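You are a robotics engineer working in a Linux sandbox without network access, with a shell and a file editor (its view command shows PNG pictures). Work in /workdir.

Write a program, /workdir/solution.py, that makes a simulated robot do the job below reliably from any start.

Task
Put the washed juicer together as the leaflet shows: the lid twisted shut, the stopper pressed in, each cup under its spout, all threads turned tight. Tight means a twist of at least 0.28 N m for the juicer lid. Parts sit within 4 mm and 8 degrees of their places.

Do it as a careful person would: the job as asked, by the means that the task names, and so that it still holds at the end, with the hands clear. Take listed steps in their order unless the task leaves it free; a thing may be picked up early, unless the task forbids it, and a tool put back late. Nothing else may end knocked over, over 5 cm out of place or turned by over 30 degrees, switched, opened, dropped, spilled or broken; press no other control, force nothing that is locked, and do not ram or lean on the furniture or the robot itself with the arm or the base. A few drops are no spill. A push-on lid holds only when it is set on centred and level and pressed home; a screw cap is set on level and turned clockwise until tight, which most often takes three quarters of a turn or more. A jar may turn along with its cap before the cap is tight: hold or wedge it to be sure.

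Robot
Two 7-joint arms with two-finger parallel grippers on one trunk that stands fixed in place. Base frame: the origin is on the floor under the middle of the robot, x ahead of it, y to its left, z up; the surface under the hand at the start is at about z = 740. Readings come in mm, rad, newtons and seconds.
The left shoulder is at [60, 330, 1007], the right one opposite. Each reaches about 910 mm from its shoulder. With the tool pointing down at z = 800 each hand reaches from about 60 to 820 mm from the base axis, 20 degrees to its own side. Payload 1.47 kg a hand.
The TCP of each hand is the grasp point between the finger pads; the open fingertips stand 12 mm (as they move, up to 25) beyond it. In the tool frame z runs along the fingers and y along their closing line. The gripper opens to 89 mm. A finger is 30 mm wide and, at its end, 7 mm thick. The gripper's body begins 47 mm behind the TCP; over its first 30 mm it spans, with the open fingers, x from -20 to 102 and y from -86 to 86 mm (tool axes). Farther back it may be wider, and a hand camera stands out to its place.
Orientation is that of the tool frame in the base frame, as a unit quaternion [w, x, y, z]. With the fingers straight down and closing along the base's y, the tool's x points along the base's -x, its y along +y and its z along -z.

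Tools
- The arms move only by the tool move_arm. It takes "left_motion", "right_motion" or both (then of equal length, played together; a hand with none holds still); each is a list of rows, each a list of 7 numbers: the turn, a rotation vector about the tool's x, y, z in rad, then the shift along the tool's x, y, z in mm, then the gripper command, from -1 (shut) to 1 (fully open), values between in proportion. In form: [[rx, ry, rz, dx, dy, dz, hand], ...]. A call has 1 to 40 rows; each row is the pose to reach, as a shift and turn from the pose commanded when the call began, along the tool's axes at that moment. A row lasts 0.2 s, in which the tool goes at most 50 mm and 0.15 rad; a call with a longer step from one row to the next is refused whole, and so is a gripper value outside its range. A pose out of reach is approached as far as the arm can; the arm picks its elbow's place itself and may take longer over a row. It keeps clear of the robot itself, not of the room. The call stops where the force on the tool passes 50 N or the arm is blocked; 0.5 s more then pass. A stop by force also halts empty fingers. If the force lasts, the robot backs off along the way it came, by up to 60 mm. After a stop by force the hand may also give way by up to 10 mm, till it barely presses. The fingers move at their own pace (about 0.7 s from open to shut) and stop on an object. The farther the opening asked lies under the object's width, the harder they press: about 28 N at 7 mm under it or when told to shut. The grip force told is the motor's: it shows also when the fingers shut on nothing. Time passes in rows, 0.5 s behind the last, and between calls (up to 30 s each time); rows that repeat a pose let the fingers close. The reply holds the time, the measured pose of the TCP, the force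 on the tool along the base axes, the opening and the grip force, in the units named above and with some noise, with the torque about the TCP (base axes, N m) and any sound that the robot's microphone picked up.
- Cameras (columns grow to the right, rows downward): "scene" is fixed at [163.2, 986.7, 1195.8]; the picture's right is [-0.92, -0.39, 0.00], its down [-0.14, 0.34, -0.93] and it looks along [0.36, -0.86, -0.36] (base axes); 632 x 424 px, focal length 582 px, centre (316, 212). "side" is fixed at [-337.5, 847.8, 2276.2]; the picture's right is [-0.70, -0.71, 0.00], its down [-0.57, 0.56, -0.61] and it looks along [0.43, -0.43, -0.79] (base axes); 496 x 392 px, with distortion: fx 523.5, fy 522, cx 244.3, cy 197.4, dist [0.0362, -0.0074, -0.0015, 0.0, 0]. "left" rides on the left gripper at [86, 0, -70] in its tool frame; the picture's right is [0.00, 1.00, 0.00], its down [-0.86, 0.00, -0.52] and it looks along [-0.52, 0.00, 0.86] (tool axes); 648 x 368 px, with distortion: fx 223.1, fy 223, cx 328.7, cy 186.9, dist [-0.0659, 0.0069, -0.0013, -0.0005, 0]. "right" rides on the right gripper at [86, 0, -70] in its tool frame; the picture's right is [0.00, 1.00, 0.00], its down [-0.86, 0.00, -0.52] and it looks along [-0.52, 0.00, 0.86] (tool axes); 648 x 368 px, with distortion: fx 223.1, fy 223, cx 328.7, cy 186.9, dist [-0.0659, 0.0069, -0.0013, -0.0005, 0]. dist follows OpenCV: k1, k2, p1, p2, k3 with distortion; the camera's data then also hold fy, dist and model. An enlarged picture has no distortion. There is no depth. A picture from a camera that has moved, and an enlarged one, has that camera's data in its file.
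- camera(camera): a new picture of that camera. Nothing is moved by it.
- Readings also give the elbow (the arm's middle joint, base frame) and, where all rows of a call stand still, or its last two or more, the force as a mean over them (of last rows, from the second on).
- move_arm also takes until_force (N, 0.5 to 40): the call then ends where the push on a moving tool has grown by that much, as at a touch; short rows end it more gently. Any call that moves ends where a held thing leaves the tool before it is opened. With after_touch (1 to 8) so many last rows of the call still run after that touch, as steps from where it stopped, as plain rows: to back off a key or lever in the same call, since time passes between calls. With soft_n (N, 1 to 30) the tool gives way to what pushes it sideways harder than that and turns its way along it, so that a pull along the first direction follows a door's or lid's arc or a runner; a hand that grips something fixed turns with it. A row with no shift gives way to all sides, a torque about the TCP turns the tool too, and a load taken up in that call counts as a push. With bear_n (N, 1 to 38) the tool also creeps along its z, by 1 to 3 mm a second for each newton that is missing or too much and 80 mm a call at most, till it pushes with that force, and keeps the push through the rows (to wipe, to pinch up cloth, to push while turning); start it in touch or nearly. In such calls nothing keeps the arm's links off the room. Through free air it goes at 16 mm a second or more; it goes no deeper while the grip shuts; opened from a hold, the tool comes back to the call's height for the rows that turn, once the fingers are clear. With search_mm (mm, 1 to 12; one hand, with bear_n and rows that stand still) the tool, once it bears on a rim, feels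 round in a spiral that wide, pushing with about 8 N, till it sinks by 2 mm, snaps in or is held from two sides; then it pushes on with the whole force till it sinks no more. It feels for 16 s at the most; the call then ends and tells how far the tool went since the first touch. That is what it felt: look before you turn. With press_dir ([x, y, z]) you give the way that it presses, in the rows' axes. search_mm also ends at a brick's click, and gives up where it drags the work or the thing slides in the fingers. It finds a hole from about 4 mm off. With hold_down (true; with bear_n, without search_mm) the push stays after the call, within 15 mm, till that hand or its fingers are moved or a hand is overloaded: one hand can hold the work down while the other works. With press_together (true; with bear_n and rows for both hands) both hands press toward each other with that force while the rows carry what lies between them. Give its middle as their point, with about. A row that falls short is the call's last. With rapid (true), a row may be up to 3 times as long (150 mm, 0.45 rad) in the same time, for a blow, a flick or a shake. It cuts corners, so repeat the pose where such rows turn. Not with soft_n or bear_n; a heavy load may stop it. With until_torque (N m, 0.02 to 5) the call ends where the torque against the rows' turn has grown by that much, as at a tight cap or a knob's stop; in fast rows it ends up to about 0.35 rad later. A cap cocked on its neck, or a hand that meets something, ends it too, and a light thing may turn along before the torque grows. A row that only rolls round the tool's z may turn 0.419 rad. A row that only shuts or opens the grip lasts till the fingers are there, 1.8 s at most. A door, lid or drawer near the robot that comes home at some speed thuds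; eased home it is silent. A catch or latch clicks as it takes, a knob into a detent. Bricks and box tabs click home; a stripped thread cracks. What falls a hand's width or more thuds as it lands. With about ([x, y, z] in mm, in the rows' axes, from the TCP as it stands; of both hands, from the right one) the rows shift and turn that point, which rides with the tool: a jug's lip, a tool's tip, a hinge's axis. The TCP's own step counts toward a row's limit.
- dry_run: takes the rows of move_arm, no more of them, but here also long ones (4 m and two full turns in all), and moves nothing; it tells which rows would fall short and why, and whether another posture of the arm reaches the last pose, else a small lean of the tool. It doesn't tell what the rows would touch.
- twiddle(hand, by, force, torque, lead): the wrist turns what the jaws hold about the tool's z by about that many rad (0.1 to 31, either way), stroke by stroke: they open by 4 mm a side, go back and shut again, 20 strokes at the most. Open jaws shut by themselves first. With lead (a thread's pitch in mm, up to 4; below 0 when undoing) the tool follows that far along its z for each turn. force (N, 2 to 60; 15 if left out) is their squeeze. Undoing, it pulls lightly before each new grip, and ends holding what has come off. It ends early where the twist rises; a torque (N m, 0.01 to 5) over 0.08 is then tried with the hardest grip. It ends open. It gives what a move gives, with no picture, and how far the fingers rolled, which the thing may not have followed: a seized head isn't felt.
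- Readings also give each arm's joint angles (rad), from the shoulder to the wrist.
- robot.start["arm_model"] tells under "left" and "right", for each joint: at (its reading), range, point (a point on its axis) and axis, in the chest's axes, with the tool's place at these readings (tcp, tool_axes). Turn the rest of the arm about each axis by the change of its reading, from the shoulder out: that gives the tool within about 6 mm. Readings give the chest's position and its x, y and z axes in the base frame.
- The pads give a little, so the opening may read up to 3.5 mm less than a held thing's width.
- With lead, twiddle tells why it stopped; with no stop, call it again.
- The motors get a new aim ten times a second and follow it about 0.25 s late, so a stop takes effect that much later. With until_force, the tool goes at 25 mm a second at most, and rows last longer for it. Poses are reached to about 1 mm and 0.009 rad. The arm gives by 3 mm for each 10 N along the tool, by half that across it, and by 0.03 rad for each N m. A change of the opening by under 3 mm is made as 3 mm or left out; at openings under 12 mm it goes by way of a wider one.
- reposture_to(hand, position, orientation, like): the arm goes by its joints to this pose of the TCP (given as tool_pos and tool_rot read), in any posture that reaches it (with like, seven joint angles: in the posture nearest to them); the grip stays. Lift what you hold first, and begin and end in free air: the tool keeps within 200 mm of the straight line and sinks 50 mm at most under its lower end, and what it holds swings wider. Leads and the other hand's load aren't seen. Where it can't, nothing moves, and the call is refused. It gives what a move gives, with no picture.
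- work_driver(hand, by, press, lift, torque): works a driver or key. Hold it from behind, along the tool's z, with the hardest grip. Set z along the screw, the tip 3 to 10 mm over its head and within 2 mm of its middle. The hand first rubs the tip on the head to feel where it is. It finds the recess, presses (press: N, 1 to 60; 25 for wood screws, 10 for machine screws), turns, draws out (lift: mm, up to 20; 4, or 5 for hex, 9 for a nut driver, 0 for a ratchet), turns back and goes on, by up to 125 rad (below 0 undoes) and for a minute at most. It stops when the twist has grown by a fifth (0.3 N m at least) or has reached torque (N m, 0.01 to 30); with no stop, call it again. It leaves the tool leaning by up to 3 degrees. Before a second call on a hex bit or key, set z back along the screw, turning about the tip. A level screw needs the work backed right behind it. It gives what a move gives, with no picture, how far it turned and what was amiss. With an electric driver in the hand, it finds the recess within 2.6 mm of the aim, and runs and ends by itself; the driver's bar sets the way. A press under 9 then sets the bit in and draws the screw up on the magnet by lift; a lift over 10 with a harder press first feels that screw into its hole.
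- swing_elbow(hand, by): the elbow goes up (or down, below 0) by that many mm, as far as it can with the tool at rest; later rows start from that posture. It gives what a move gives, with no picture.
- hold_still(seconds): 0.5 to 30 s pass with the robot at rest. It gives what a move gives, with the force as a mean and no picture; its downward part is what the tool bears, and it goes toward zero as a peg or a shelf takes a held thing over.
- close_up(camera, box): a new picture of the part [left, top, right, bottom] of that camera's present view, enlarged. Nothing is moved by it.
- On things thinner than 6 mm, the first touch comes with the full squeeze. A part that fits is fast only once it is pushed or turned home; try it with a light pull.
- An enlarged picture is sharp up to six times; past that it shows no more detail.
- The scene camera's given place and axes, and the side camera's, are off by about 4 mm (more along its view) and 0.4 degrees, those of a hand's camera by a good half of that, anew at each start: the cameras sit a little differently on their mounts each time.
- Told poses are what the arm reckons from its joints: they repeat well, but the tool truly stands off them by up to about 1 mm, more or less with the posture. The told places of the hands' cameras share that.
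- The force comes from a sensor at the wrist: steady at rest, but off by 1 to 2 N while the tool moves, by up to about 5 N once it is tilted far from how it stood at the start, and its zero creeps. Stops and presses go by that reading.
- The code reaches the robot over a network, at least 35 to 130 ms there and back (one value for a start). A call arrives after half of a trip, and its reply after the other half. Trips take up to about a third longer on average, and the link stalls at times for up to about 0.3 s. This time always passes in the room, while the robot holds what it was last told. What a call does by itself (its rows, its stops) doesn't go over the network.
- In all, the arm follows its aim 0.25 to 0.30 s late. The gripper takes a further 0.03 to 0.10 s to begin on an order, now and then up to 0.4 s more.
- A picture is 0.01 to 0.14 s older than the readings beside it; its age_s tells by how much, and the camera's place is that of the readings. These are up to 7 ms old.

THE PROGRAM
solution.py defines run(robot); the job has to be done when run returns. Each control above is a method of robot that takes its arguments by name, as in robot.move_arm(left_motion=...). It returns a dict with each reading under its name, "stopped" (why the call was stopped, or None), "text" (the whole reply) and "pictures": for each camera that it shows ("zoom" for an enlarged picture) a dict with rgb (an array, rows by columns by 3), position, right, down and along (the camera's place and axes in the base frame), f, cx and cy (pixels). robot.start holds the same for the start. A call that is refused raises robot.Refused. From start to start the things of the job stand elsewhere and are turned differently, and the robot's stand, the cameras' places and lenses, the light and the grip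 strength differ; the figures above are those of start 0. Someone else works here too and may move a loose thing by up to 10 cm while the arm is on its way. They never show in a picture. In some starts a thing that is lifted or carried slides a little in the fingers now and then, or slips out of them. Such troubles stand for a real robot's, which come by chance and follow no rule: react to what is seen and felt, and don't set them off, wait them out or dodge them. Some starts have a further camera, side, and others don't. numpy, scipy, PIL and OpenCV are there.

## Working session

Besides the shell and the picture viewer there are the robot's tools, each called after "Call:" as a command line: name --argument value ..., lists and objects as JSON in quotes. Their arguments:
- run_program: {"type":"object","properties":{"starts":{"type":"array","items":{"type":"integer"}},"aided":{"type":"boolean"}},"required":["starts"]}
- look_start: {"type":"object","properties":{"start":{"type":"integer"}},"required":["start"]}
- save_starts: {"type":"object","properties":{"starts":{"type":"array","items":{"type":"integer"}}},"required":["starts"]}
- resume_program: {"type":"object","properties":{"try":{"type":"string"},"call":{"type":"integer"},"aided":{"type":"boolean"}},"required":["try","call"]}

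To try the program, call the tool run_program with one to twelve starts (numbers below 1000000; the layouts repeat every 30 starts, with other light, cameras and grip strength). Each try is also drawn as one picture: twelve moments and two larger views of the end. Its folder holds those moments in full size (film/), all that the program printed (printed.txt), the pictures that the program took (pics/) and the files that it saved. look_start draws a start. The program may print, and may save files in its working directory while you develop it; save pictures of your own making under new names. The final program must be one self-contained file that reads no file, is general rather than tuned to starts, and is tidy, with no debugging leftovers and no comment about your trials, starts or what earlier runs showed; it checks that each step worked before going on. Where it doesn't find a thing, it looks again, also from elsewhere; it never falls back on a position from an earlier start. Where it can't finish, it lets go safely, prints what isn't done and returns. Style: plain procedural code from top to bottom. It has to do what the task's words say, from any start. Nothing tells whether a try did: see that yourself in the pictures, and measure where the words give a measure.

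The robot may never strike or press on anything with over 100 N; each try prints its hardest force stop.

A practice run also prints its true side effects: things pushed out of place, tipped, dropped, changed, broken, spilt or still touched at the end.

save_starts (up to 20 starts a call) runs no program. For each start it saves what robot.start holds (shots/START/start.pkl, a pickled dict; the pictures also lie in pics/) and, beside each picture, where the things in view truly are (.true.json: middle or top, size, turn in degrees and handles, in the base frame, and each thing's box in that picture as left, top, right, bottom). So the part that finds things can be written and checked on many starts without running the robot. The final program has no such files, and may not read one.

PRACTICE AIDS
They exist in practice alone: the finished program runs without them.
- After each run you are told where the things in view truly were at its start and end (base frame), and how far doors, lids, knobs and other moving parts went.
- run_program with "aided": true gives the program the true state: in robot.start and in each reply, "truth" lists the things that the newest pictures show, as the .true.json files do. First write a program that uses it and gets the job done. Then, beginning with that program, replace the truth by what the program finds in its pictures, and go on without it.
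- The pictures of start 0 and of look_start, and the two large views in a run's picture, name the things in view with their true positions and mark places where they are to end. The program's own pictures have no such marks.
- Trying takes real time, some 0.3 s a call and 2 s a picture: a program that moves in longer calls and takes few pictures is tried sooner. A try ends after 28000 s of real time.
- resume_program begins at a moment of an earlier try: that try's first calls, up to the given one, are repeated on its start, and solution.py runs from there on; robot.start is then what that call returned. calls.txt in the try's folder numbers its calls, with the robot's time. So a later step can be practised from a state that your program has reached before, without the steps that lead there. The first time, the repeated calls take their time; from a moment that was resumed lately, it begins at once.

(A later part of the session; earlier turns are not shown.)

Call:
run_program --starts '[272,273,274,275,276,277,278,279,280,281,283,286]'

```text
start 272: the program ran to its end; ended at 1001 s after 703 calls; force stops 0; side effects: none; picture: runs/055_start272/film.png
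truly, at the start (base frame, mm): juicer motor middle [549.0, 118.0, 825.0], turned -88.0 degrees; black pulp cup middle [388.0, 333.0, 794.0], turned -90.0 degrees; white juice cup middle [386.0, -300.0, 794.0], turned -90.0 degrees; juicing bowl middle [600.0, 425.0, 777.0], turned -90.0 degrees; orange shaft seal middle [506.0, -105.0, 748.0], turned -90.0 degrees; white wiper cage middle [608.0, -132.0, 776.0], turned -90.0 degrees; juicer strainer middle [611.0, -280.0, 782.0], turned -90.0 degrees; brown auger middle [486.0, 355.0, 784.0], turned -90.0 degrees; black hopper middle [405.0, -130.0, 765.0], turned -90.0 degrees; red pusher middle [490.0, -300.0, 790.0], turned -90.0 degrees; orange pulp gate middle [463.0, -227.0, 762.0], turned -90.0 degrees; juicer lid middle [418.0, 488.0, 798.0], turned -90.0 degrees; orange juice stopper middle [496.0, -170.0, 757.0], turned -90.0 degrees; green tray middle [508.0, -205.0, 748.0], turned -90.0 degrees
truly, at the end (base frame, mm): juicer motor middle [550.0, 119.0, 825.0], turned -88.0 degrees; black pulp cup middle [547.0, 222.0, 800.0], turned -148.0 degrees; white juice cup middle [553.0, 15.0, 800.0], turned -28.0 degrees; juicing bowl middle [550.0, 118.0, 898.0], turned -88.0 degrees; orange shaft seal middle [550.0, 118.0, 881.0], turned -55.0 degrees; white wiper cage middle [550.0, 118.0, 909.0], turned -89.0 degrees; juicer strainer middle [550.0, 117.0, 915.0], turned -89.0 degrees; brown auger middle [550.0, 119.0, 927.0], turned -88.0 degrees; black hopper middle [551.0, 117.0, 1034.0], turned -60.0 degrees; red pusher middle [551.0, 117.0, 1024.0], turned -100.0 degrees; orange pulp gate middle [547.0, 217.0, 907.0], turned -89.0 degrees; juicer lid middle [550.0, 118.0, 975.0], turned 43.0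 degrees; orange juice stopper middle [553.0, 20.0, 905.0], turned -72.0 degrees; tea towel middle [100.0, -575.0, 999.0], its own corners [[316.0, -569.0, 847.0], [-103.0, -563.0, 833.0], [-112.0, -582.0, 852.0], [295.0, -591.0, 835.0]], 6% lying open
auger: the auger is not where it was
The juicer is put together.

start 273: the program ran to its end; ended at 995 s after 695 calls; force stops 0; side effects: none; picture: runs/055_start273/film.png
truly, at the start (base frame, mm): juicer motor middle [544.0, 48.0, 825.0], turned -87.0 degrees; black pulp cup middle [397.0, 277.0, 794.0], turned -87.0 degrees; white juice cup middle [386.0, -350.0, 794.0], turned -90.0 degrees; juicing bowl middle [604.0, 380.0, 777.0], turned -87.0 degrees; orange shaft seal middle [506.0, -155.0, 748.0], turned -90.0 degrees; white wiper cage middle [608.0, -182.0, 776.0], turned -90.0 degrees; juicer strainer middle [611.0, -330.0, 782.0], turned -90.0 degrees; brown auger middle [494.0, 304.0, 784.0], turned -87.0 degrees; black hopper middle [405.0, -180.0, 765.0], turned -90.0 degrees; red pusher middle [490.0, -350.0, 790.0], turned -90.0 degrees; orange pulp gate middle [463.0, -277.0, 762.0], turned -90.0 degrees; juicer lid middle [419.0, 433.0, 798.0], turned -87.0 degrees; orange juice stopper middle [496.0, -220.0, 757.0], turned -90.0 degrees; green tray middle [508.0, -255.0, 748.0], turned -90.0 degrees; blue tray middle [512.0, 375.0, 746.0], turned -87.0 degrees
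truly, at the end (base frame, mm): juicer motor middle [544.0, 48.0, 825.0], turned -87.0 degrees; black pulp cup middle [540.0, 151.0, 800.0], turned -130.0 degrees; white juice cup middle [550.0, -56.0, 800.0], turned -27.0 degrees; juicing bowl middle [544.0, 47.0, 898.0], turned -89.0 degrees; orange shaft seal middle [544.0, 47.0, 881.0], turned -74.0 degrees; white wiper cage middle [545.0, 46.0, 909.0], turned -90.0 degrees; juicer strainer middle [545.0, 46.0, 915.0], turned -60.0 degrees; brown auger middle [544.0, 47.0, 927.0], turned -87.0 degrees; black hopper middle [544.0, 48.0, 1034.0], turned -73.0 degrees; red pusher middle [543.0, 49.0, 1024.0], turned -71.0 degrees; orange pulp gate middle [542.0, 146.0, 907.0], turned -90.0 degrees; juicer lid middle [544.0, 47.0, 975.0], turned 61.0 degrees; orange juice stopper middle [546.0, -51.0, 905.0], turned -75.0 degrees; tea towel middle [100.0, -625.0, 999.0], its own corners [[316.0, -619.0, 847.0], [-103.0, -613.0, 833.0], [-112.0, -632.0, 852.0], [295.0, -641.0, 835.0]], 6% lying open
The juicer is put together.

start 274: the program ran to its end; ended at 895 s after 662 calls; force stops 0; side effects: none; picture: runs/055_start274/film.png
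truly, at the start (base frame, mm): juicer motor middle [592.0, 61.0, 825.0], turned -87.0 degrees; black pulp cup middle [421.0, 281.0, 794.0], turned -90.0 degrees; white juice cup middle [436.0, -350.0, 794.0], turned -90.0 degrees; juicing bowl middle [633.0, 373.0, 777.0], turned -90.0 degrees; orange shaft seal middle [556.0, -155.0, 748.0], turned -90.0 degrees; white wiper cage middle [658.0, -182.0, 776.0], turned -90.0 degrees; juicer strainer middle [661.0, -330.0, 782.0], turned -90.0 degrees; brown auger middle [519.0, 303.0, 784.0], turned -90.0 degrees; black hopper middle [455.0, -180.0, 765.0], turned -90.0 degrees; red pusher middle [540.0, -350.0, 790.0], turned -90.0 degrees; orange pulp gate middle [513.0, -277.0, 762.0], turned -90.0 degrees; juicer lid middle [451.0, 436.0, 798.0], turned -90.0 degrees; orange juice stopper middle [546.0, -220.0, 757.0], turned -90.0 degrees; green tray middle [558.0, -255.0, 748.0], turned -90.0 degrees
truly, at the end (base frame, mm): juicer motor middle [592.0, 61.0, 825.0], turned -87.0 degrees; black pulp cup middle [588.0, 166.0, 800.0], turned -133.0 degrees; white juice cup middle [598.0, -44.0, 800.0], turned -27.0 degrees; juicing bowl middle [592.0, 60.0, 898.0], turned -87.0 degrees; orange shaft seal middle [592.0, 60.0, 881.0], turned -60.0 degrees; white wiper cage middle [591.0, 61.0, 909.0], turned -87.0 degrees; juicer strainer middle [591.0, 61.0, 915.0], turned -12.0 degrees; brown auger middle [592.0, 60.0, 927.0], turned -87.0 degrees; black hopper middle [591.0, 60.0, 1034.0], turned -101.0 degrees; red pusher middle [591.0, 61.0, 1024.0], turned -85.0 degrees; orange pulp gate middle [586.0, 159.0, 907.0], turned -87.0 degrees; juicer lid middle [592.0, 60.0, 975.0], turned 60.0 degrees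; orange juice stopper middle [597.0, -38.0, 905.0], turned -71.0 degrees; tea towel middle [150.0, -625.0, 999.0], its own corners [[365.0, -619.0, 847.0], [-53.0, -613.0, 833.0], [-62.0, -632.0, 852.0], [345.0, -641.0, 835.0]], 6% lying open
The juicer is put together.

start 275: the program ran to its end; ended at 1004 s after 696 calls; force stops 0; side effects: none; picture: runs/055_start275/film.png
truly, at the start (base frame, mm): juicer motor middle [651.0, 103.0, 825.0], turned -92.0 degrees; black pulp cup middle [489.0, 326.0, 794.0], turned -92.0 degrees; white juice cup middle [486.0, -300.0, 794.0], turned -90.0 degrees; juicing bowl middle [704.0, 410.0, 777.0], turned -92.0 degrees; orange shaft seal middle [606.0, -105.0, 748.0], turned -90.0 degrees; white wiper cage middle [708.0, -132.0, 776.0], turned -90.0 degrees; juicer strainer middle [711.0, -280.0, 782.0], turned -90.0 degrees; brown auger middle [588.0, 344.0, 784.0], turned -92.0 degrees; black hopper middle [505.0, -130.0, 765.0], turned -90.0 degrees; red pusher middle [590.0, -300.0, 790.0], turned -90.0 degrees; orange pulp gate middle [563.0, -227.0, 762.0], turned -90.0 degrees; juicer lid middle [525.0, 480.0, 798.0], turned -92.0 degrees; orange juice stopper middle [596.0, -170.0, 757.0], turned -90.0 degrees; green tray middle [608.0, -205.0, 748.0], turned -90.0 degrees; tea towel middle [200.0, -575.0, 999.0], its own corners [[416.0, -569.0, 847.0], [-3.0, -563.0, 833.0], [-12.0, -582.0, 852.0], [395.0, -591.0, 835.0]], 6% lying open
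truly, at the end (base frame, mm): juicer motor middle [651.0, 103.0, 825.0], turned -92.0 degrees; black pulp cup middle [655.0, 206.0, 800.0], turned -154.0 degrees; white juice cup middle [649.0, -2.0, 800.0], turned -32.0 degrees; juicing bowl middle [652.0, 102.0, 898.0], turned -94.0 degrees; orange shaft seal middle [652.0, 102.0, 881.0], turned -113.0 degrees; white wiper cage middle [651.0, 101.0, 909.0], turned -93.0 degrees; juicer strainer middle [652.0, 101.0, 915.0], turned -97.0 degrees; brown auger middle [651.0, 103.0, 927.0], turned -91.0 degrees; black hopper middle [652.0, 103.0, 1034.0], turned -48.0 degrees; red pusher middle [651.0, 102.0, 1024.0], turned -2.0 degrees; orange pulp gate middle [659.0, 201.0, 907.0], turned -94.0 degrees; juicer lid middle [652.0, 102.0, 975.0], turned 62.0 degrees; orange juice stopper middle [645.0, 4.0, 905.0], turned -78.0 degrees; tea towel middle [200.0, -575.0, 999.0], its own corners [[416.0, -569.0, 847.0], [-3.0, -563.0, 833.0], [-12.0, -582.0, 852.0], [395.0, -591.0, 835.0]], 6% lying open
The juicer is put together.

start 276: the program ran to its end; ended at 1005 s after 692 calls; force stops 0; side effects: none; picture: runs/055_start276/film.png
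truly, at the start (base frame, mm): juicer motor middle [646.0, 104.0, 825.0], turned -99.0 degrees; black pulp cup middle [475.0, 329.0, 794.0], turned -90.0 degrees; white juice cup middle [486.0, -300.0, 794.0], turned -90.0 degrees; juicing bowl middle [687.0, 420.0, 777.0], turned -90.0 degrees; orange shaft seal middle [606.0, -105.0, 748.0], turned -90.0 degrees; white wiper cage middle [708.0, -132.0, 776.0], turned -90.0 degrees; juicer strainer middle [711.0, -280.0, 782.0], turned -90.0 degrees; brown auger middle [573.0, 351.0, 784.0], turned -90.0 degrees; black hopper middle [505.0, -130.0, 765.0], turned -90.0 degrees; red pusher middle [590.0, -300.0, 790.0], turned -90.0 degrees; orange pulp gate middle [563.0, -227.0, 762.0], turned -90.0 degrees; juicer lid middle [505.0, 484.0, 798.0], turned -90.0 degrees; orange juice stopper middle [596.0, -170.0, 757.0], turned -90.0 degrees; blue tray middle [595.0, 420.0, 746.0], turned -90.0 degrees; tea towel middle [200.0, -575.0, 999.0], its own corners [[415.0, -569.0, 847.0], [-3.0, -563.0, 833.0], [-12.0, -582.0, 852.0], [395.0, -591.0, 835.0]], 6% lying open
truly, at the end (base frame, mm): juicer motor middle [647.0, 104.0, 825.0], turned -99.0 degrees; black pulp cup middle [663.0, 207.0, 800.0], turned -159.0 degrees; white juice cup middle [632.0, -1.0, 800.0], turned -56.0 degrees; juicing bowl middle [647.0, 103.0, 898.0], turned -100.0 degrees; orange shaft seal middle [647.0, 103.0, 881.0], turned -79.0 degrees; white wiper cage middle [647.0, 103.0, 909.0], turned -99.0 degrees; juicer strainer middle [647.0, 104.0, 915.0], turned -26.0 degrees; brown auger middle [647.0, 104.0, 927.0], turned -92.0 degrees; black hopper middle [648.0, 103.0, 1034.0], turned -37.0 degrees; red pusher middle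 [648.0, 103.0, 1024.0], turned -10.0 degrees; orange pulp gate middle [665.0, 201.0, 907.0], turned -100.0 degrees; juicer lid middle [647.0, 103.0, 975.0], turned 57.0 degrees; orange juice stopper middle [629.0, 7.0, 905.0], turned -66.0 degrees; tea towel middle [200.0, -575.0, 999.0], its own corners [[415.0, -569.0, 847.0], [-3.0, -563.0, 833.0], [-12.0, -582.0, 852.0], [395.0, -591.0, 835.0]], 6% lying open
white cup: the white cup is not where it was
The juicer is put together.

start 277: the program ran to its end; ended at 974 s after 718 calls; force stops 0; side effects: none; picture: runs/055_start277/film.png
truly, at the start (base frame, mm): juicer motor middle [646.0, 14.0, 825.0], turned -85.0 degrees; black pulp cup middle [492.0, 231.0, 794.0], turned -91.0 degrees; white juice cup middle [486.0, -400.0, 794.0], turned -90.0 degrees; juicing bowl middle [705.0, 320.0, 777.0], turned -91.0 degrees; orange shaft seal middle [606.0, -205.0, 748.0], turned -90.0 degrees; white wiper cage middle [708.0, -232.0, 776.0], turned -90.0 degrees; juicer strainer middle [711.0, -380.0, 782.0], turned -90.0 degrees; brown auger middle [590.0, 252.0, 784.0], turned -91.0 degrees; black hopper middle [505.0, -230.0, 765.0], turned -90.0 degrees; red pusher middle [590.0, -400.0, 790.0], turned -90.0 degrees; orange pulp gate middle [563.0, -327.0, 762.0], turned -90.0 degrees; juicer lid middle [524.0, 386.0, 798.0], turned -91.0 degrees; orange juice stopper middle [596.0, -270.0, 757.0], turned -90.0 degrees; green tray middle [608.0, -305.0, 748.0], turned -90.0 degrees; tea towel middle [200.0, -675.0, 999.0], its own corners [[416.0, -669.0, 847.0], [-3.0, -663.0, 833.0], [-12.0, -682.0, 852.0], [395.0, -691.0, 835.0]], 6% lying open
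truly, at the end (base frame, mm): juicer motor middle [594.0, 21.0, 825.0], turned -85.0 degrees; black pulp cup middle [585.0, 125.0, 800.0], turned -131.0 degrees; white juice cup middle [604.0, -83.0, 800.0], turned -10.0 degrees; juicing bowl middle [594.0, 20.0, 898.0], turned -87.0 degrees; orange shaft seal middle [594.0, 20.0, 881.0], turned -53.0 degrees; white wiper cage middle [595.0, 19.0, 909.0], turned -88.0 degrees; juicer strainer middle [595.0, 19.0, 915.0], turned -70.0 degrees; brown auger middle [594.0, 21.0, 927.0], turned -84.0 degrees; black hopper middle [595.0, 21.0, 1034.0], turned -73.0 degrees; red pusher middle [595.0, 22.0, 1024.0], turned 3.0 degrees; orange pulp gate middle [588.0, 119.0, 907.0], turned -87.0 degrees; juicer lid middle [594.0, 20.0, 975.0], turned 74.0 degrees; orange juice stopper middle [600.0, -78.0, 905.0], turned -71.0 degrees; tea towel middle [200.0, -675.0, 999.0], its own corners [[416.0, -669.0, 847.0], [-3.0, -663.0, 833.0], [-12.0, -682.0, 852.0], [395.0, -691.0, 835.0]], 6% lying open
black cup: the motor is not where it was
The juicer is put together.

start 278: the program ran to its end; ended at 923 s after 664 calls; force stops 0; side effects: none; picture: runs/055_start278/film.png
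truly, at the start (base frame, mm): juicer motor middle [539.0, 114.0, 825.0], turned -85.0 degrees; black pulp cup middle [392.0, 336.0, 794.0], turned -91.0 degrees; white juice cup middle [386.0, -300.0, 794.0], turned -90.0 degrees; juicing bowl middle [606.0, 422.0, 777.0], turned -91.0 degrees; orange shaft seal middle [506.0, -105.0, 748.0], turned -90.0 degrees; white wiper cage middle [608.0, -132.0, 776.0], turned -90.0 degrees; juicer strainer middle [611.0, -280.0, 782.0], turned -90.0 degrees; brown auger middle [490.0, 355.0, 784.0], turned -91.0 degrees; black hopper middle [405.0, -130.0, 765.0], turned -90.0 degrees; red pusher middle [490.0, -300.0, 790.0], turned -90.0 degrees; orange pulp gate middle [463.0, -227.0, 762.0], turned -90.0 degrees; juicer lid middle [426.0, 490.0, 798.0], turned -91.0 degrees; orange juice stopper middle [496.0, -170.0, 757.0], turned -90.0 degrees; green tray middle [508.0, -205.0, 748.0], turned -90.0 degrees
truly, at the end (base frame, mm): juicer motor middle [539.0, 115.0, 825.0], turned -85.0 degrees; black pulp cup middle [530.0, 218.0, 800.0], turned -146.0 degrees; white juice cup middle [547.0, 11.0, 800.0], turned -24.0 degrees; juicing bowl middle [538.0, 115.0, 898.0], turned -85.0 degrees; orange shaft seal middle [538.0, 115.0, 881.0], turned -42.0 degrees; white wiper cage middle [538.0, 114.0, 909.0], turned -84.0 degrees; juicer strainer middle [539.0, 115.0, 915.0], turned -85.0 degrees; brown auger middle [539.0, 115.0, 927.0], turned -85.0 degrees; black hopper middle [538.0, 114.0, 1034.0], turned -52.0 degrees; red pusher middle [537.0, 115.0, 1024.0], turned -98.0 degrees; orange pulp gate middle [529.0, 213.0, 907.0], turned -85.0 degrees; juicer lid middle [538.0, 115.0, 975.0], turned 45.0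 degrees; orange juice stopper middle [547.0, 17.0, 905.0], turned -68.0 degrees; tea towel middle [100.0, -575.0, 999.0], its own corners [[315.0, -569.0, 847.0], [-103.0, -563.0, 833.0], [-112.0, -582.0, 852.0], [295.0, -591.0, 835.0]], 6% lying open
The juicer is put together.

start 279: the program ran to its end; ended at 1001 s after 689 calls; force stops 0; side effects: none; picture: runs/055_start279/film.png
truly, at the start (base frame, mm): juicer motor middle [546.0, 21.0, 825.0], turned -92.0 degrees; black pulp cup middle [388.0, 233.0, 794.0], turned -90.0 degrees; white juice cup middle [386.0, -400.0, 794.0], turned -90.0 degrees; juicing bowl middle [600.0, 325.0, 777.0], turned -90.0 degrees; orange shaft seal middle [506.0, -205.0, 748.0], turned -90.0 degrees; white wiper cage middle [608.0, -232.0, 776.0], turned -90.0 degrees; juicer strainer middle [611.0, -380.0, 782.0], turned -90.0 degrees; brown auger middle [486.0, 255.0, 784.0], turned -90.0 degrees; black hopper middle [405.0, -230.0, 765.0], turned -90.0 degrees; red pusher middle [490.0, -400.0, 790.0], turned -90.0 degrees; orange pulp gate middle [463.0, -327.0, 762.0], turned -90.0 degrees; juicer lid middle [418.0, 388.0, 798.0], turned -90.0 degrees; orange juice stopper middle [496.0, -270.0, 757.0], turned -90.0 degrees; green tray middle [508.0, -305.0, 748.0], turned -90.0 degrees; blue tray middle [508.0, 325.0, 746.0], turned -90.0 degrees
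truly, at the end (base frame, mm): juicer motor middle [546.0, 21.0, 825.0], turned -92.0 degrees; black pulp cup middle [551.0, 125.0, 800.0], turned -138.0 degrees; white juice cup middle [543.0, -83.0, 800.0], turned -17.0 degrees; juicing bowl middle [546.0, 21.0, 898.0], turned -94.0 degrees; orange shaft seal middle [546.0, 21.0, 881.0], turned -52.0 degrees; white wiper cage middle [545.0, 22.0, 909.0], turned -95.0 degrees; juicer strainer middle [546.0, 22.0, 915.0], turned -48.0 degrees; brown auger middle [547.0, 21.0, 927.0], turned -92.0 degrees; black hopper middle [546.0, 21.0, 1034.0], turned -79.0 degrees; red pusher middle [547.0, 22.0, 1024.0], turned 13.0 degrees; orange pulp gate middle [552.0, 120.0, 907.0], turned -94.0 degrees; juicer lid middle [546.0, 21.0, 975.0], turned 52.0 degrees; orange juice stopper middle [539.0, -77.0, 905.0], turned -77.0 degrees; tea towel middle [100.0, -675.0, 999.0], its own corners [[316.0, -669.0, 847.0], [-103.0, -663.0, 833.0], [-112.0, -682.0, 852.0], [295.0, -691.0, 835.0]], 6% lying open
auger: the auger is not where it was
The juicer is put together.

start 280: the program ran to its end; ended at 929 s after 667 calls; force stops 0; side effects: none; picture: runs/055_start280/film.png
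truly, at the start (base frame, mm): juicer motor middle [638.0, 100.0, 825.0], turned -93.0 degrees; black pulp cup middle [487.0, 315.0, 794.0], turned -88.0 degrees; white juice cup middle [486.0, -300.0, 794.0], turned -90.0 degrees; juicing bowl middle [696.0, 412.0, 777.0], turned -88.0 degrees; orange shaft seal middle [606.0, -105.0, 748.0], turned -90.0 degrees; white wiper cage middle [708.0, -132.0, 776.0], turned -90.0 degrees; juicer strainer middle [711.0, -280.0, 782.0], turned -90.0 degrees; brown auger middle [584.0, 339.0, 784.0], turned -88.0 degrees; black hopper middle [505.0, -130.0, 765.0], turned -90.0 degrees; red pusher middle [590.0, -300.0, 790.0], turned -90.0 degrees; orange pulp gate middle [563.0, -227.0, 762.0], turned -90.0 degrees; juicer lid middle [512.0, 470.0, 798.0], turned -88.0 degrees; orange juice stopper middle [596.0, -170.0, 757.0], turned -90.0 degrees; green tray middle [608.0, -205.0, 748.0], turned -90.0 degrees; blue tray middle [604.0, 410.0, 746.0], turned -88.0 degrees
truly, at the end (base frame, mm): juicer motor middle [639.0, 100.0, 825.0], turned -93.0 degrees; black pulp cup middle [644.0, 205.0, 800.0], turned -153.0 degrees; white juice cup middle [634.0, -3.0, 800.0], turned -32.0 degrees; juicing bowl middle [639.0, 100.0, 898.0], turned -94.0 degrees; orange shaft seal middle [639.0, 100.0, 881.0], turned -80.0 degrees; white wiper cage middle [639.0, 99.0, 909.0], turned -94.0 degrees; juicer strainer middle [639.0, 99.0, 915.0], turned -95.0 degrees; brown auger middle [639.0, 100.0, 927.0], turned -92.0 degrees; black hopper middle [639.0, 100.0, 1034.0], turned -48.0 degrees; red pusher middle [638.0, 100.0, 1024.0], turned -18.0 degrees; orange pulp gate middle [647.0, 199.0, 907.0], turned -94.0 degrees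; juicer lid middle [639.0, 100.0, 975.0], turned 68.0 degrees; orange juice stopper middle [632.0, 2.0, 905.0], turned -76.0 degrees; tea towel middle [200.0, -575.0, 999.0], its own corners [[416.0, -569.0, 847.0], [-3.0, -563.0, 833.0], [-12.0, -582.0, 852.0], [395.0, -591.0, 835.0]], 6% lying open
The juicer is put together.

start 281: the program ran to its end; ended at 928 s after 678 calls; force stops 0; side effects: none; picture: runs/055_start281/film.png
truly, at the start (base frame, mm): juicer motor middle [644.0, 101.0, 825.0], turned -92.0 degrees; black pulp cup middle [488.0, 333.0, 794.0], turned -90.0 degrees; white juice cup middle [486.0, -300.0, 794.0], turned -90.0 degrees; juicing bowl middle [700.0, 425.0, 777.0], turned -90.0 degrees; orange shaft seal middle [606.0, -105.0, 748.0], turned -90.0 degrees; white wiper cage middle [708.0, -132.0, 776.0], turned -90.0 degrees; juicer strainer middle [711.0, -280.0, 782.0], turned -90.0 degrees; brown auger middle [586.0, 355.0, 784.0], turned -90.0 degrees; black hopper middle [505.0, -130.0, 765.0], turned -90.0 degrees; red pusher middle [590.0, -300.0, 790.0], turned -90.0 degrees; orange pulp gate middle [563.0, -227.0, 762.0], turned -90.0 degrees; juicer lid middle [518.0, 488.0, 798.0], turned -90.0 degrees; orange juice stopper middle [596.0, -170.0, 757.0], turned -90.0 degrees; green tray middle [608.0, -205.0, 748.0], turned -90.0 degrees
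truly, at the end (base frame, mm): juicer motor middle [645.0, 101.0, 825.0], turned -92.0 degrees; black pulp cup middle [649.0, 205.0, 800.0], turned -153.0 degrees; white juice cup middle [640.0, -3.0, 800.0], turned -32.0 degrees; juicing bowl middle [645.0, 101.0, 898.0], turned -94.0 degrees; orange shaft seal middle [645.0, 101.0, 881.0], turned -122.0 degrees; white wiper cage middle [645.0, 100.0, 909.0], turned -92.0 degrees; juicer strainer middle [646.0, 101.0, 915.0], turned -95.0 degrees; brown auger middle [645.0, 101.0, 927.0], turned -92.0 degrees; black hopper middle [645.0, 101.0, 1034.0], turned -48.0 degrees; red pusher middle [646.0, 101.0, 1024.0], turned -18.0 degrees; orange pulp gate middle [652.0, 199.0, 907.0], turned -94.0 degrees; juicer lid middle [645.0, 101.0, 975.0], turned 68.0 degrees; orange juice stopper middle [638.0, 3.0, 905.0], turned -76.0 degrees; tea towel middle [200.0, -575.0, 999.0], its own corners [[416.0, -569.0, 847.0], [-3.0, -563.0, 833.0], [-12.0, -582.0, 852.0], [395.0, -591.0, 835.0]], 6% lying open
The juicer is put together.

start 283: the program ran to its end; ended at 1047 s after 722 calls; force stops 0; side effects: none; picture: runs/055_start283/film.png
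truly, at the start (base frame, mm): juicer motor middle [606.0, -3.0, 825.0], turned -89.0 degrees; black pulp cup middle [447.0, 215.0, 794.0], turned -90.0 degrees; white juice cup middle [436.0, -400.0, 794.0], turned -90.0 degrees; juicing bowl middle [660.0, 306.0, 777.0], turned -90.0 degrees; orange shaft seal middle [556.0, -205.0, 748.0], turned -90.0 degrees; white wiper cage middle [658.0, -232.0, 776.0], turned -90.0 degrees; juicer strainer middle [661.0, -380.0, 782.0], turned -90.0 degrees; brown auger middle [546.0, 236.0, 784.0], turned -90.0 degrees; black hopper middle [455.0, -230.0, 765.0], turned -90.0 degrees; red pusher middle [540.0, -400.0, 790.0], turned -90.0 degrees; orange pulp gate middle [513.0, -327.0, 762.0], turned -90.0 degrees; juicer lid middle [478.0, 370.0, 798.0], turned -90.0 degrees; orange juice stopper middle [546.0, -270.0, 757.0], turned -90.0 degrees; green tray middle [558.0, -305.0, 748.0], turned -90.0 degrees
truly, at the end (base frame, mm): juicer motor middle [606.0, -3.0, 825.0], turned -89.0 degrees; black pulp cup middle [606.0, 102.0, 800.0], turned -135.0 degrees; white juice cup middle [607.0, -107.0, 800.0], turned -32.0 degrees; juicing bowl middle [606.0, -3.0, 898.0], turned -89.0 degrees; orange shaft seal middle [606.0, -3.0, 881.0], turned -59.0 degrees; white wiper cage middle [607.0, -5.0, 909.0], turned -90.0 degrees; juicer strainer middle [607.0, -4.0, 915.0], turned -72.0 degrees; brown auger middle [606.0, -3.0, 927.0], turned -87.0 degrees; black hopper middle [606.0, -3.0, 1034.0], turned -56.0 degrees; red pusher middle [607.0, -2.0, 1024.0], turned 0.0 degrees; orange pulp gate middle [605.0, 95.0, 907.0], turned -89.0 degrees; juicer lid middle [606.0, -3.0, 975.0], turned 73.0 degrees; orange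 juice stopper middle [608.0, -101.0, 905.0], turned -73.0 degrees; tea towel middle [150.0, -675.0, 999.0], its own corners [[366.0, -669.0, 847.0], [-53.0, -663.0, 833.0], [-62.0, -682.0, 852.0], [345.0, -691.0, 835.0]], 6% lying open
white cup: the white cup is not where it was
The juicer is put together.

start 286: the program ran to its end; ended at 891 s after 671 calls; force stops 0; side effects: none; picture: runs/055_start286/film.png
truly, at the start (base frame, mm): juicer motor middle [546.0, 99.0, 825.0], turned -86.0 degrees; black pulp cup middle [388.0, 333.0, 794.0], turned -90.0 degrees; white juice cup middle [386.0, -300.0, 794.0], turned -90.0 degrees; juicing bowl middle [600.0, 425.0, 777.0], turned -90.0 degrees; orange shaft seal middle [506.0, -105.0, 748.0], turned -90.0 degrees; white wiper cage middle [608.0, -132.0, 776.0], turned -90.0 degrees; juicer strainer middle [611.0, -280.0, 782.0], turned -90.0 degrees; brown auger middle [486.0, 355.0, 784.0], turned -90.0 degrees; black hopper middle [405.0, -130.0, 765.0], turned -90.0 degrees; red pusher middle [490.0, -300.0, 790.0], turned -90.0 degrees; orange pulp gate middle [463.0, -227.0, 762.0], turned -90.0 degrees; juicer lid middle [418.0, 488.0, 798.0], turned -90.0 degrees; orange juice stopper middle [496.0, -170.0, 757.0], turned -90.0 degrees; blue tray middle [508.0, 425.0, 746.0], turned -90.0 degrees; green tray middle [508.0, -205.0, 748.0], turned -90.0 degrees
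truly, at the end (base frame, mm): juicer motor middle [546.0, 99.0, 825.0], turned -86.0 degrees; black pulp cup middle [539.0, 204.0, 800.0], turned -147.0 degrees; white juice cup middle [554.0, -5.0, 800.0], turned -26.0 degrees; juicing bowl middle [547.0, 99.0, 898.0], turned -85.0 degrees; orange shaft seal middle [547.0, 99.0, 881.0], turned -61.0 degrees; white wiper cage middle [548.0, 99.0, 909.0], turned -88.0 degrees; juicer strainer middle [548.0, 100.0, 915.0], turned -86.0 degrees; brown auger middle [547.0, 99.0, 927.0], turned -86.0 degrees; black hopper middle [548.0, 99.0, 1034.0], turned -50.0 degrees; red pusher middle [548.0, 98.0, 1024.0], turned -99.0 degrees; orange pulp gate middle [539.0, 198.0, 907.0], turned -86.0 degrees; juicer lid middle [547.0, 99.0, 975.0], turned 44.0 degrees; orange juice stopper middle [555.0, 1.0, 905.0], turned -70.0 degrees; tea towel middle [100.0, -575.0, 999.0], its own corners [[315.0, -569.0, 847.0], [-103.0, -563.0, 833.0], [-112.0, -582.0, 852.0], [295.0, -591.0, 835.0]], 6% lying open
The juicer is put together.
```

```bash
cd /workdir; cmp solution.py final_v7.py && echo same; python3 - <<'E'
import numpy as np
# motor xy,yaw; black cup; white cup; bowl(x,y,yaw); seal; cage; strainer; auger; hopper; pusher; gate; lid; stopper
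D={
272:[(550,119,-88),(547,222),(553,15),(550,118,-88),(550,118),(550,118),(550,117),(550,119),(551,117),(551,117),(547,217),(550,118),(553,20)],
273:[(544,48,-87),(540,151),(550,-56),(544,47,-89),(544,47),(545,46),(545,46),(544,47),(544,48),(543,49),(542,146),(544,47),(546,-51)],
274:[(592,61,-87),(588,166),(598,-44),(592,60,-87),(592,60),(591,61),(591,61),(592,60),(591,60),(591,61),(586,159),(592,60),(597,-38)],
275:[(651,103,-92),(655,206),(649,-2),(652,102,-94),(652,102),(651,101),(652,101),(651,103),(652,103),(651,102),(659,201),(652,102),(645,4)],
276:[(647,104,-99),(663,207),(632,-1),(647,103,-100),(647,103),(647,103),(647,104),(647,104),(648,103),(648,103),(665,201),(647,103),(629,7)],
277:[(594,21,-85),(585,125),(604,-83),(594,20,-87),(594,20),(595,19),(595,19),(594,21),(595,21),(595,22),(588,119),(594,20),(600,-78)],
278:[(539,115,-85),(530,218),(547,11),(538,115,-85),(538,115),(538,114),(539,115),(539,115),(538,114),(537,115),(529,213),(538,115),(547,17)],
279:[(546,21,-92),(551,125),(543,-83),(546,21,-94),(546,21),(545,22),(546,22),(547,21),(546,21),(547,22),(552,120),(546,21),(539,-77)],
280:[(639,100,-93),(644,205),(634,-3),(639,100,-94),(639,100),(639,99),(639,99),(639,100),(639,100),(638,100),(647,199),(639,100),(632,2)],
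281:[(645,101,-92),(649,205),(640,-3),(645,101,-94),(645,101),(645,100),(646,101),(645,101),(645,101),(646,101),(652,199),(645,101),(638,3)],
283:[(606,-3,-89),(606,102),(607,-107),(606,-3,-89),(606,-3),(607,-5),(607,-4),(606,-3),(606,-3),(607,-2),(605,95),(606,-3),(608,-101)],
286:[(546,99,-86),(539,204),(554,-5),(547,99,-85),(547,99),(548,99),(548,100),(547,99),(548,99),(548,98),(539,198),(547,99),(555,1)]}
for s,d in D.items():
    m=np.array(d[0][:2],float); a=np.radians(d[0][2]); u=np.array([np.cos(a),np.sin(a)])
    b=np.array(d[3][:2],float); ab=np.radians(d[3][2]); ub=np.array([np.cos(ab),np.sin(ab)])
    cen=max(np.linalg.norm(np.array(d[i][:2])-m) for i in (3,4,5,6,7,8,9,11))
    print(s,'central',round(cen,1),'cups',round(np.linalg.norm(d[1]-(m-104*u)),1),round(np.linalg.norm(d[2]-(m+104*u)),1),
      'gate/stopper vs bowl',round(np.linalg.norm(d[10]-(b-99*ub)),1),round(np.linalg.norm(d[12]-(b+98*ub)),1),'bowl yaw',d[3][2]-d[0][2])
E
```

```text
same
272 central 2.2 cups 1.1 0.6 gate/stopper vs bowl 0.5 0.4 bowl yaw 0
273 central 2.2 cups 1.7 0.6 gate/stopper vs bowl 0.3 0.3 bowl yaw -2
274 central 1.4 cups 1.8 1.3 gate/stopper vs bowl 0.8 0.2 bowl yaw 0
275 central 2.2 cups 1.0 1.9 gate/stopper vs bowl 0.3 0.3 bowl yaw -2
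276 central 1.4 cups 0.4 2.6 gate/stopper vs bowl 1.0 1.1 bowl yaw -1
277 central 2.2 cups 0.4 1.0 gate/stopper vs bowl 0.8 0.9 bowl yaw -2
278 central 2.0 cups 0.6 1.1 gate/stopper vs bowl 0.7 0.6 bowl yaw 0
279 central 1.4 cups 1.4 0.6 gate/stopper vs bowl 0.9 0.3 bowl yaw -2
280 central 1.0 cups 1.2 1.0 gate/stopper vs bowl 1.1 0.3 bowl yaw -1
281 central 1.0 cups 0.4 1.4 gate/stopper vs bowl 0.8 0.3 bowl yaw -2
283 central 2.2 cups 2.1 0.8 gate/stopper vs bowl 1.2 0.3 bowl yaw 0
286 central 2.2 cups 1.3 0.8 gate/stopper vs bowl 0.7 0.7 bowl yaw 1
```

View /workdir/runs/055_start277/film.png

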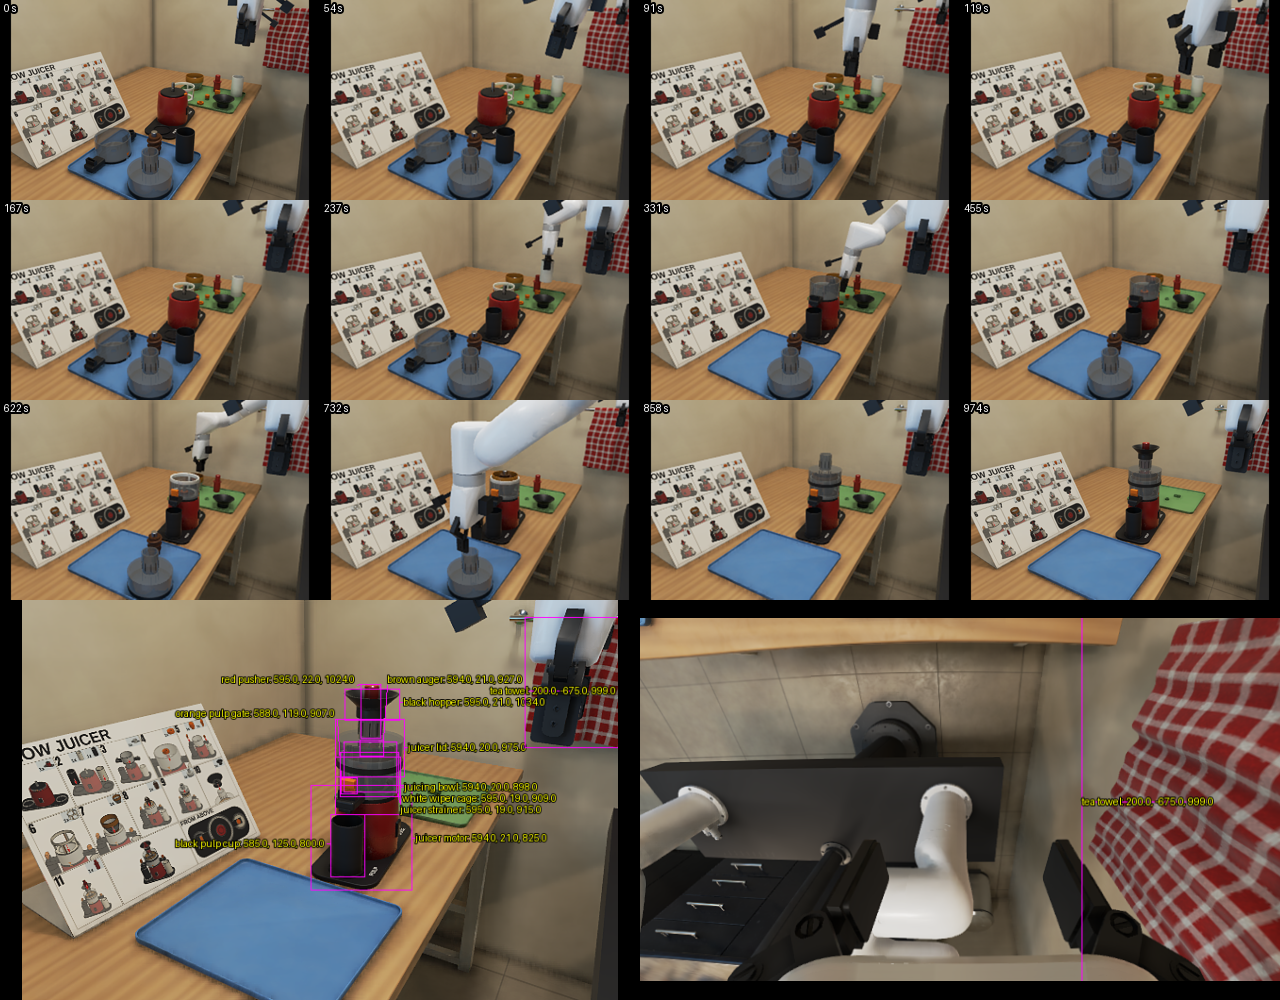

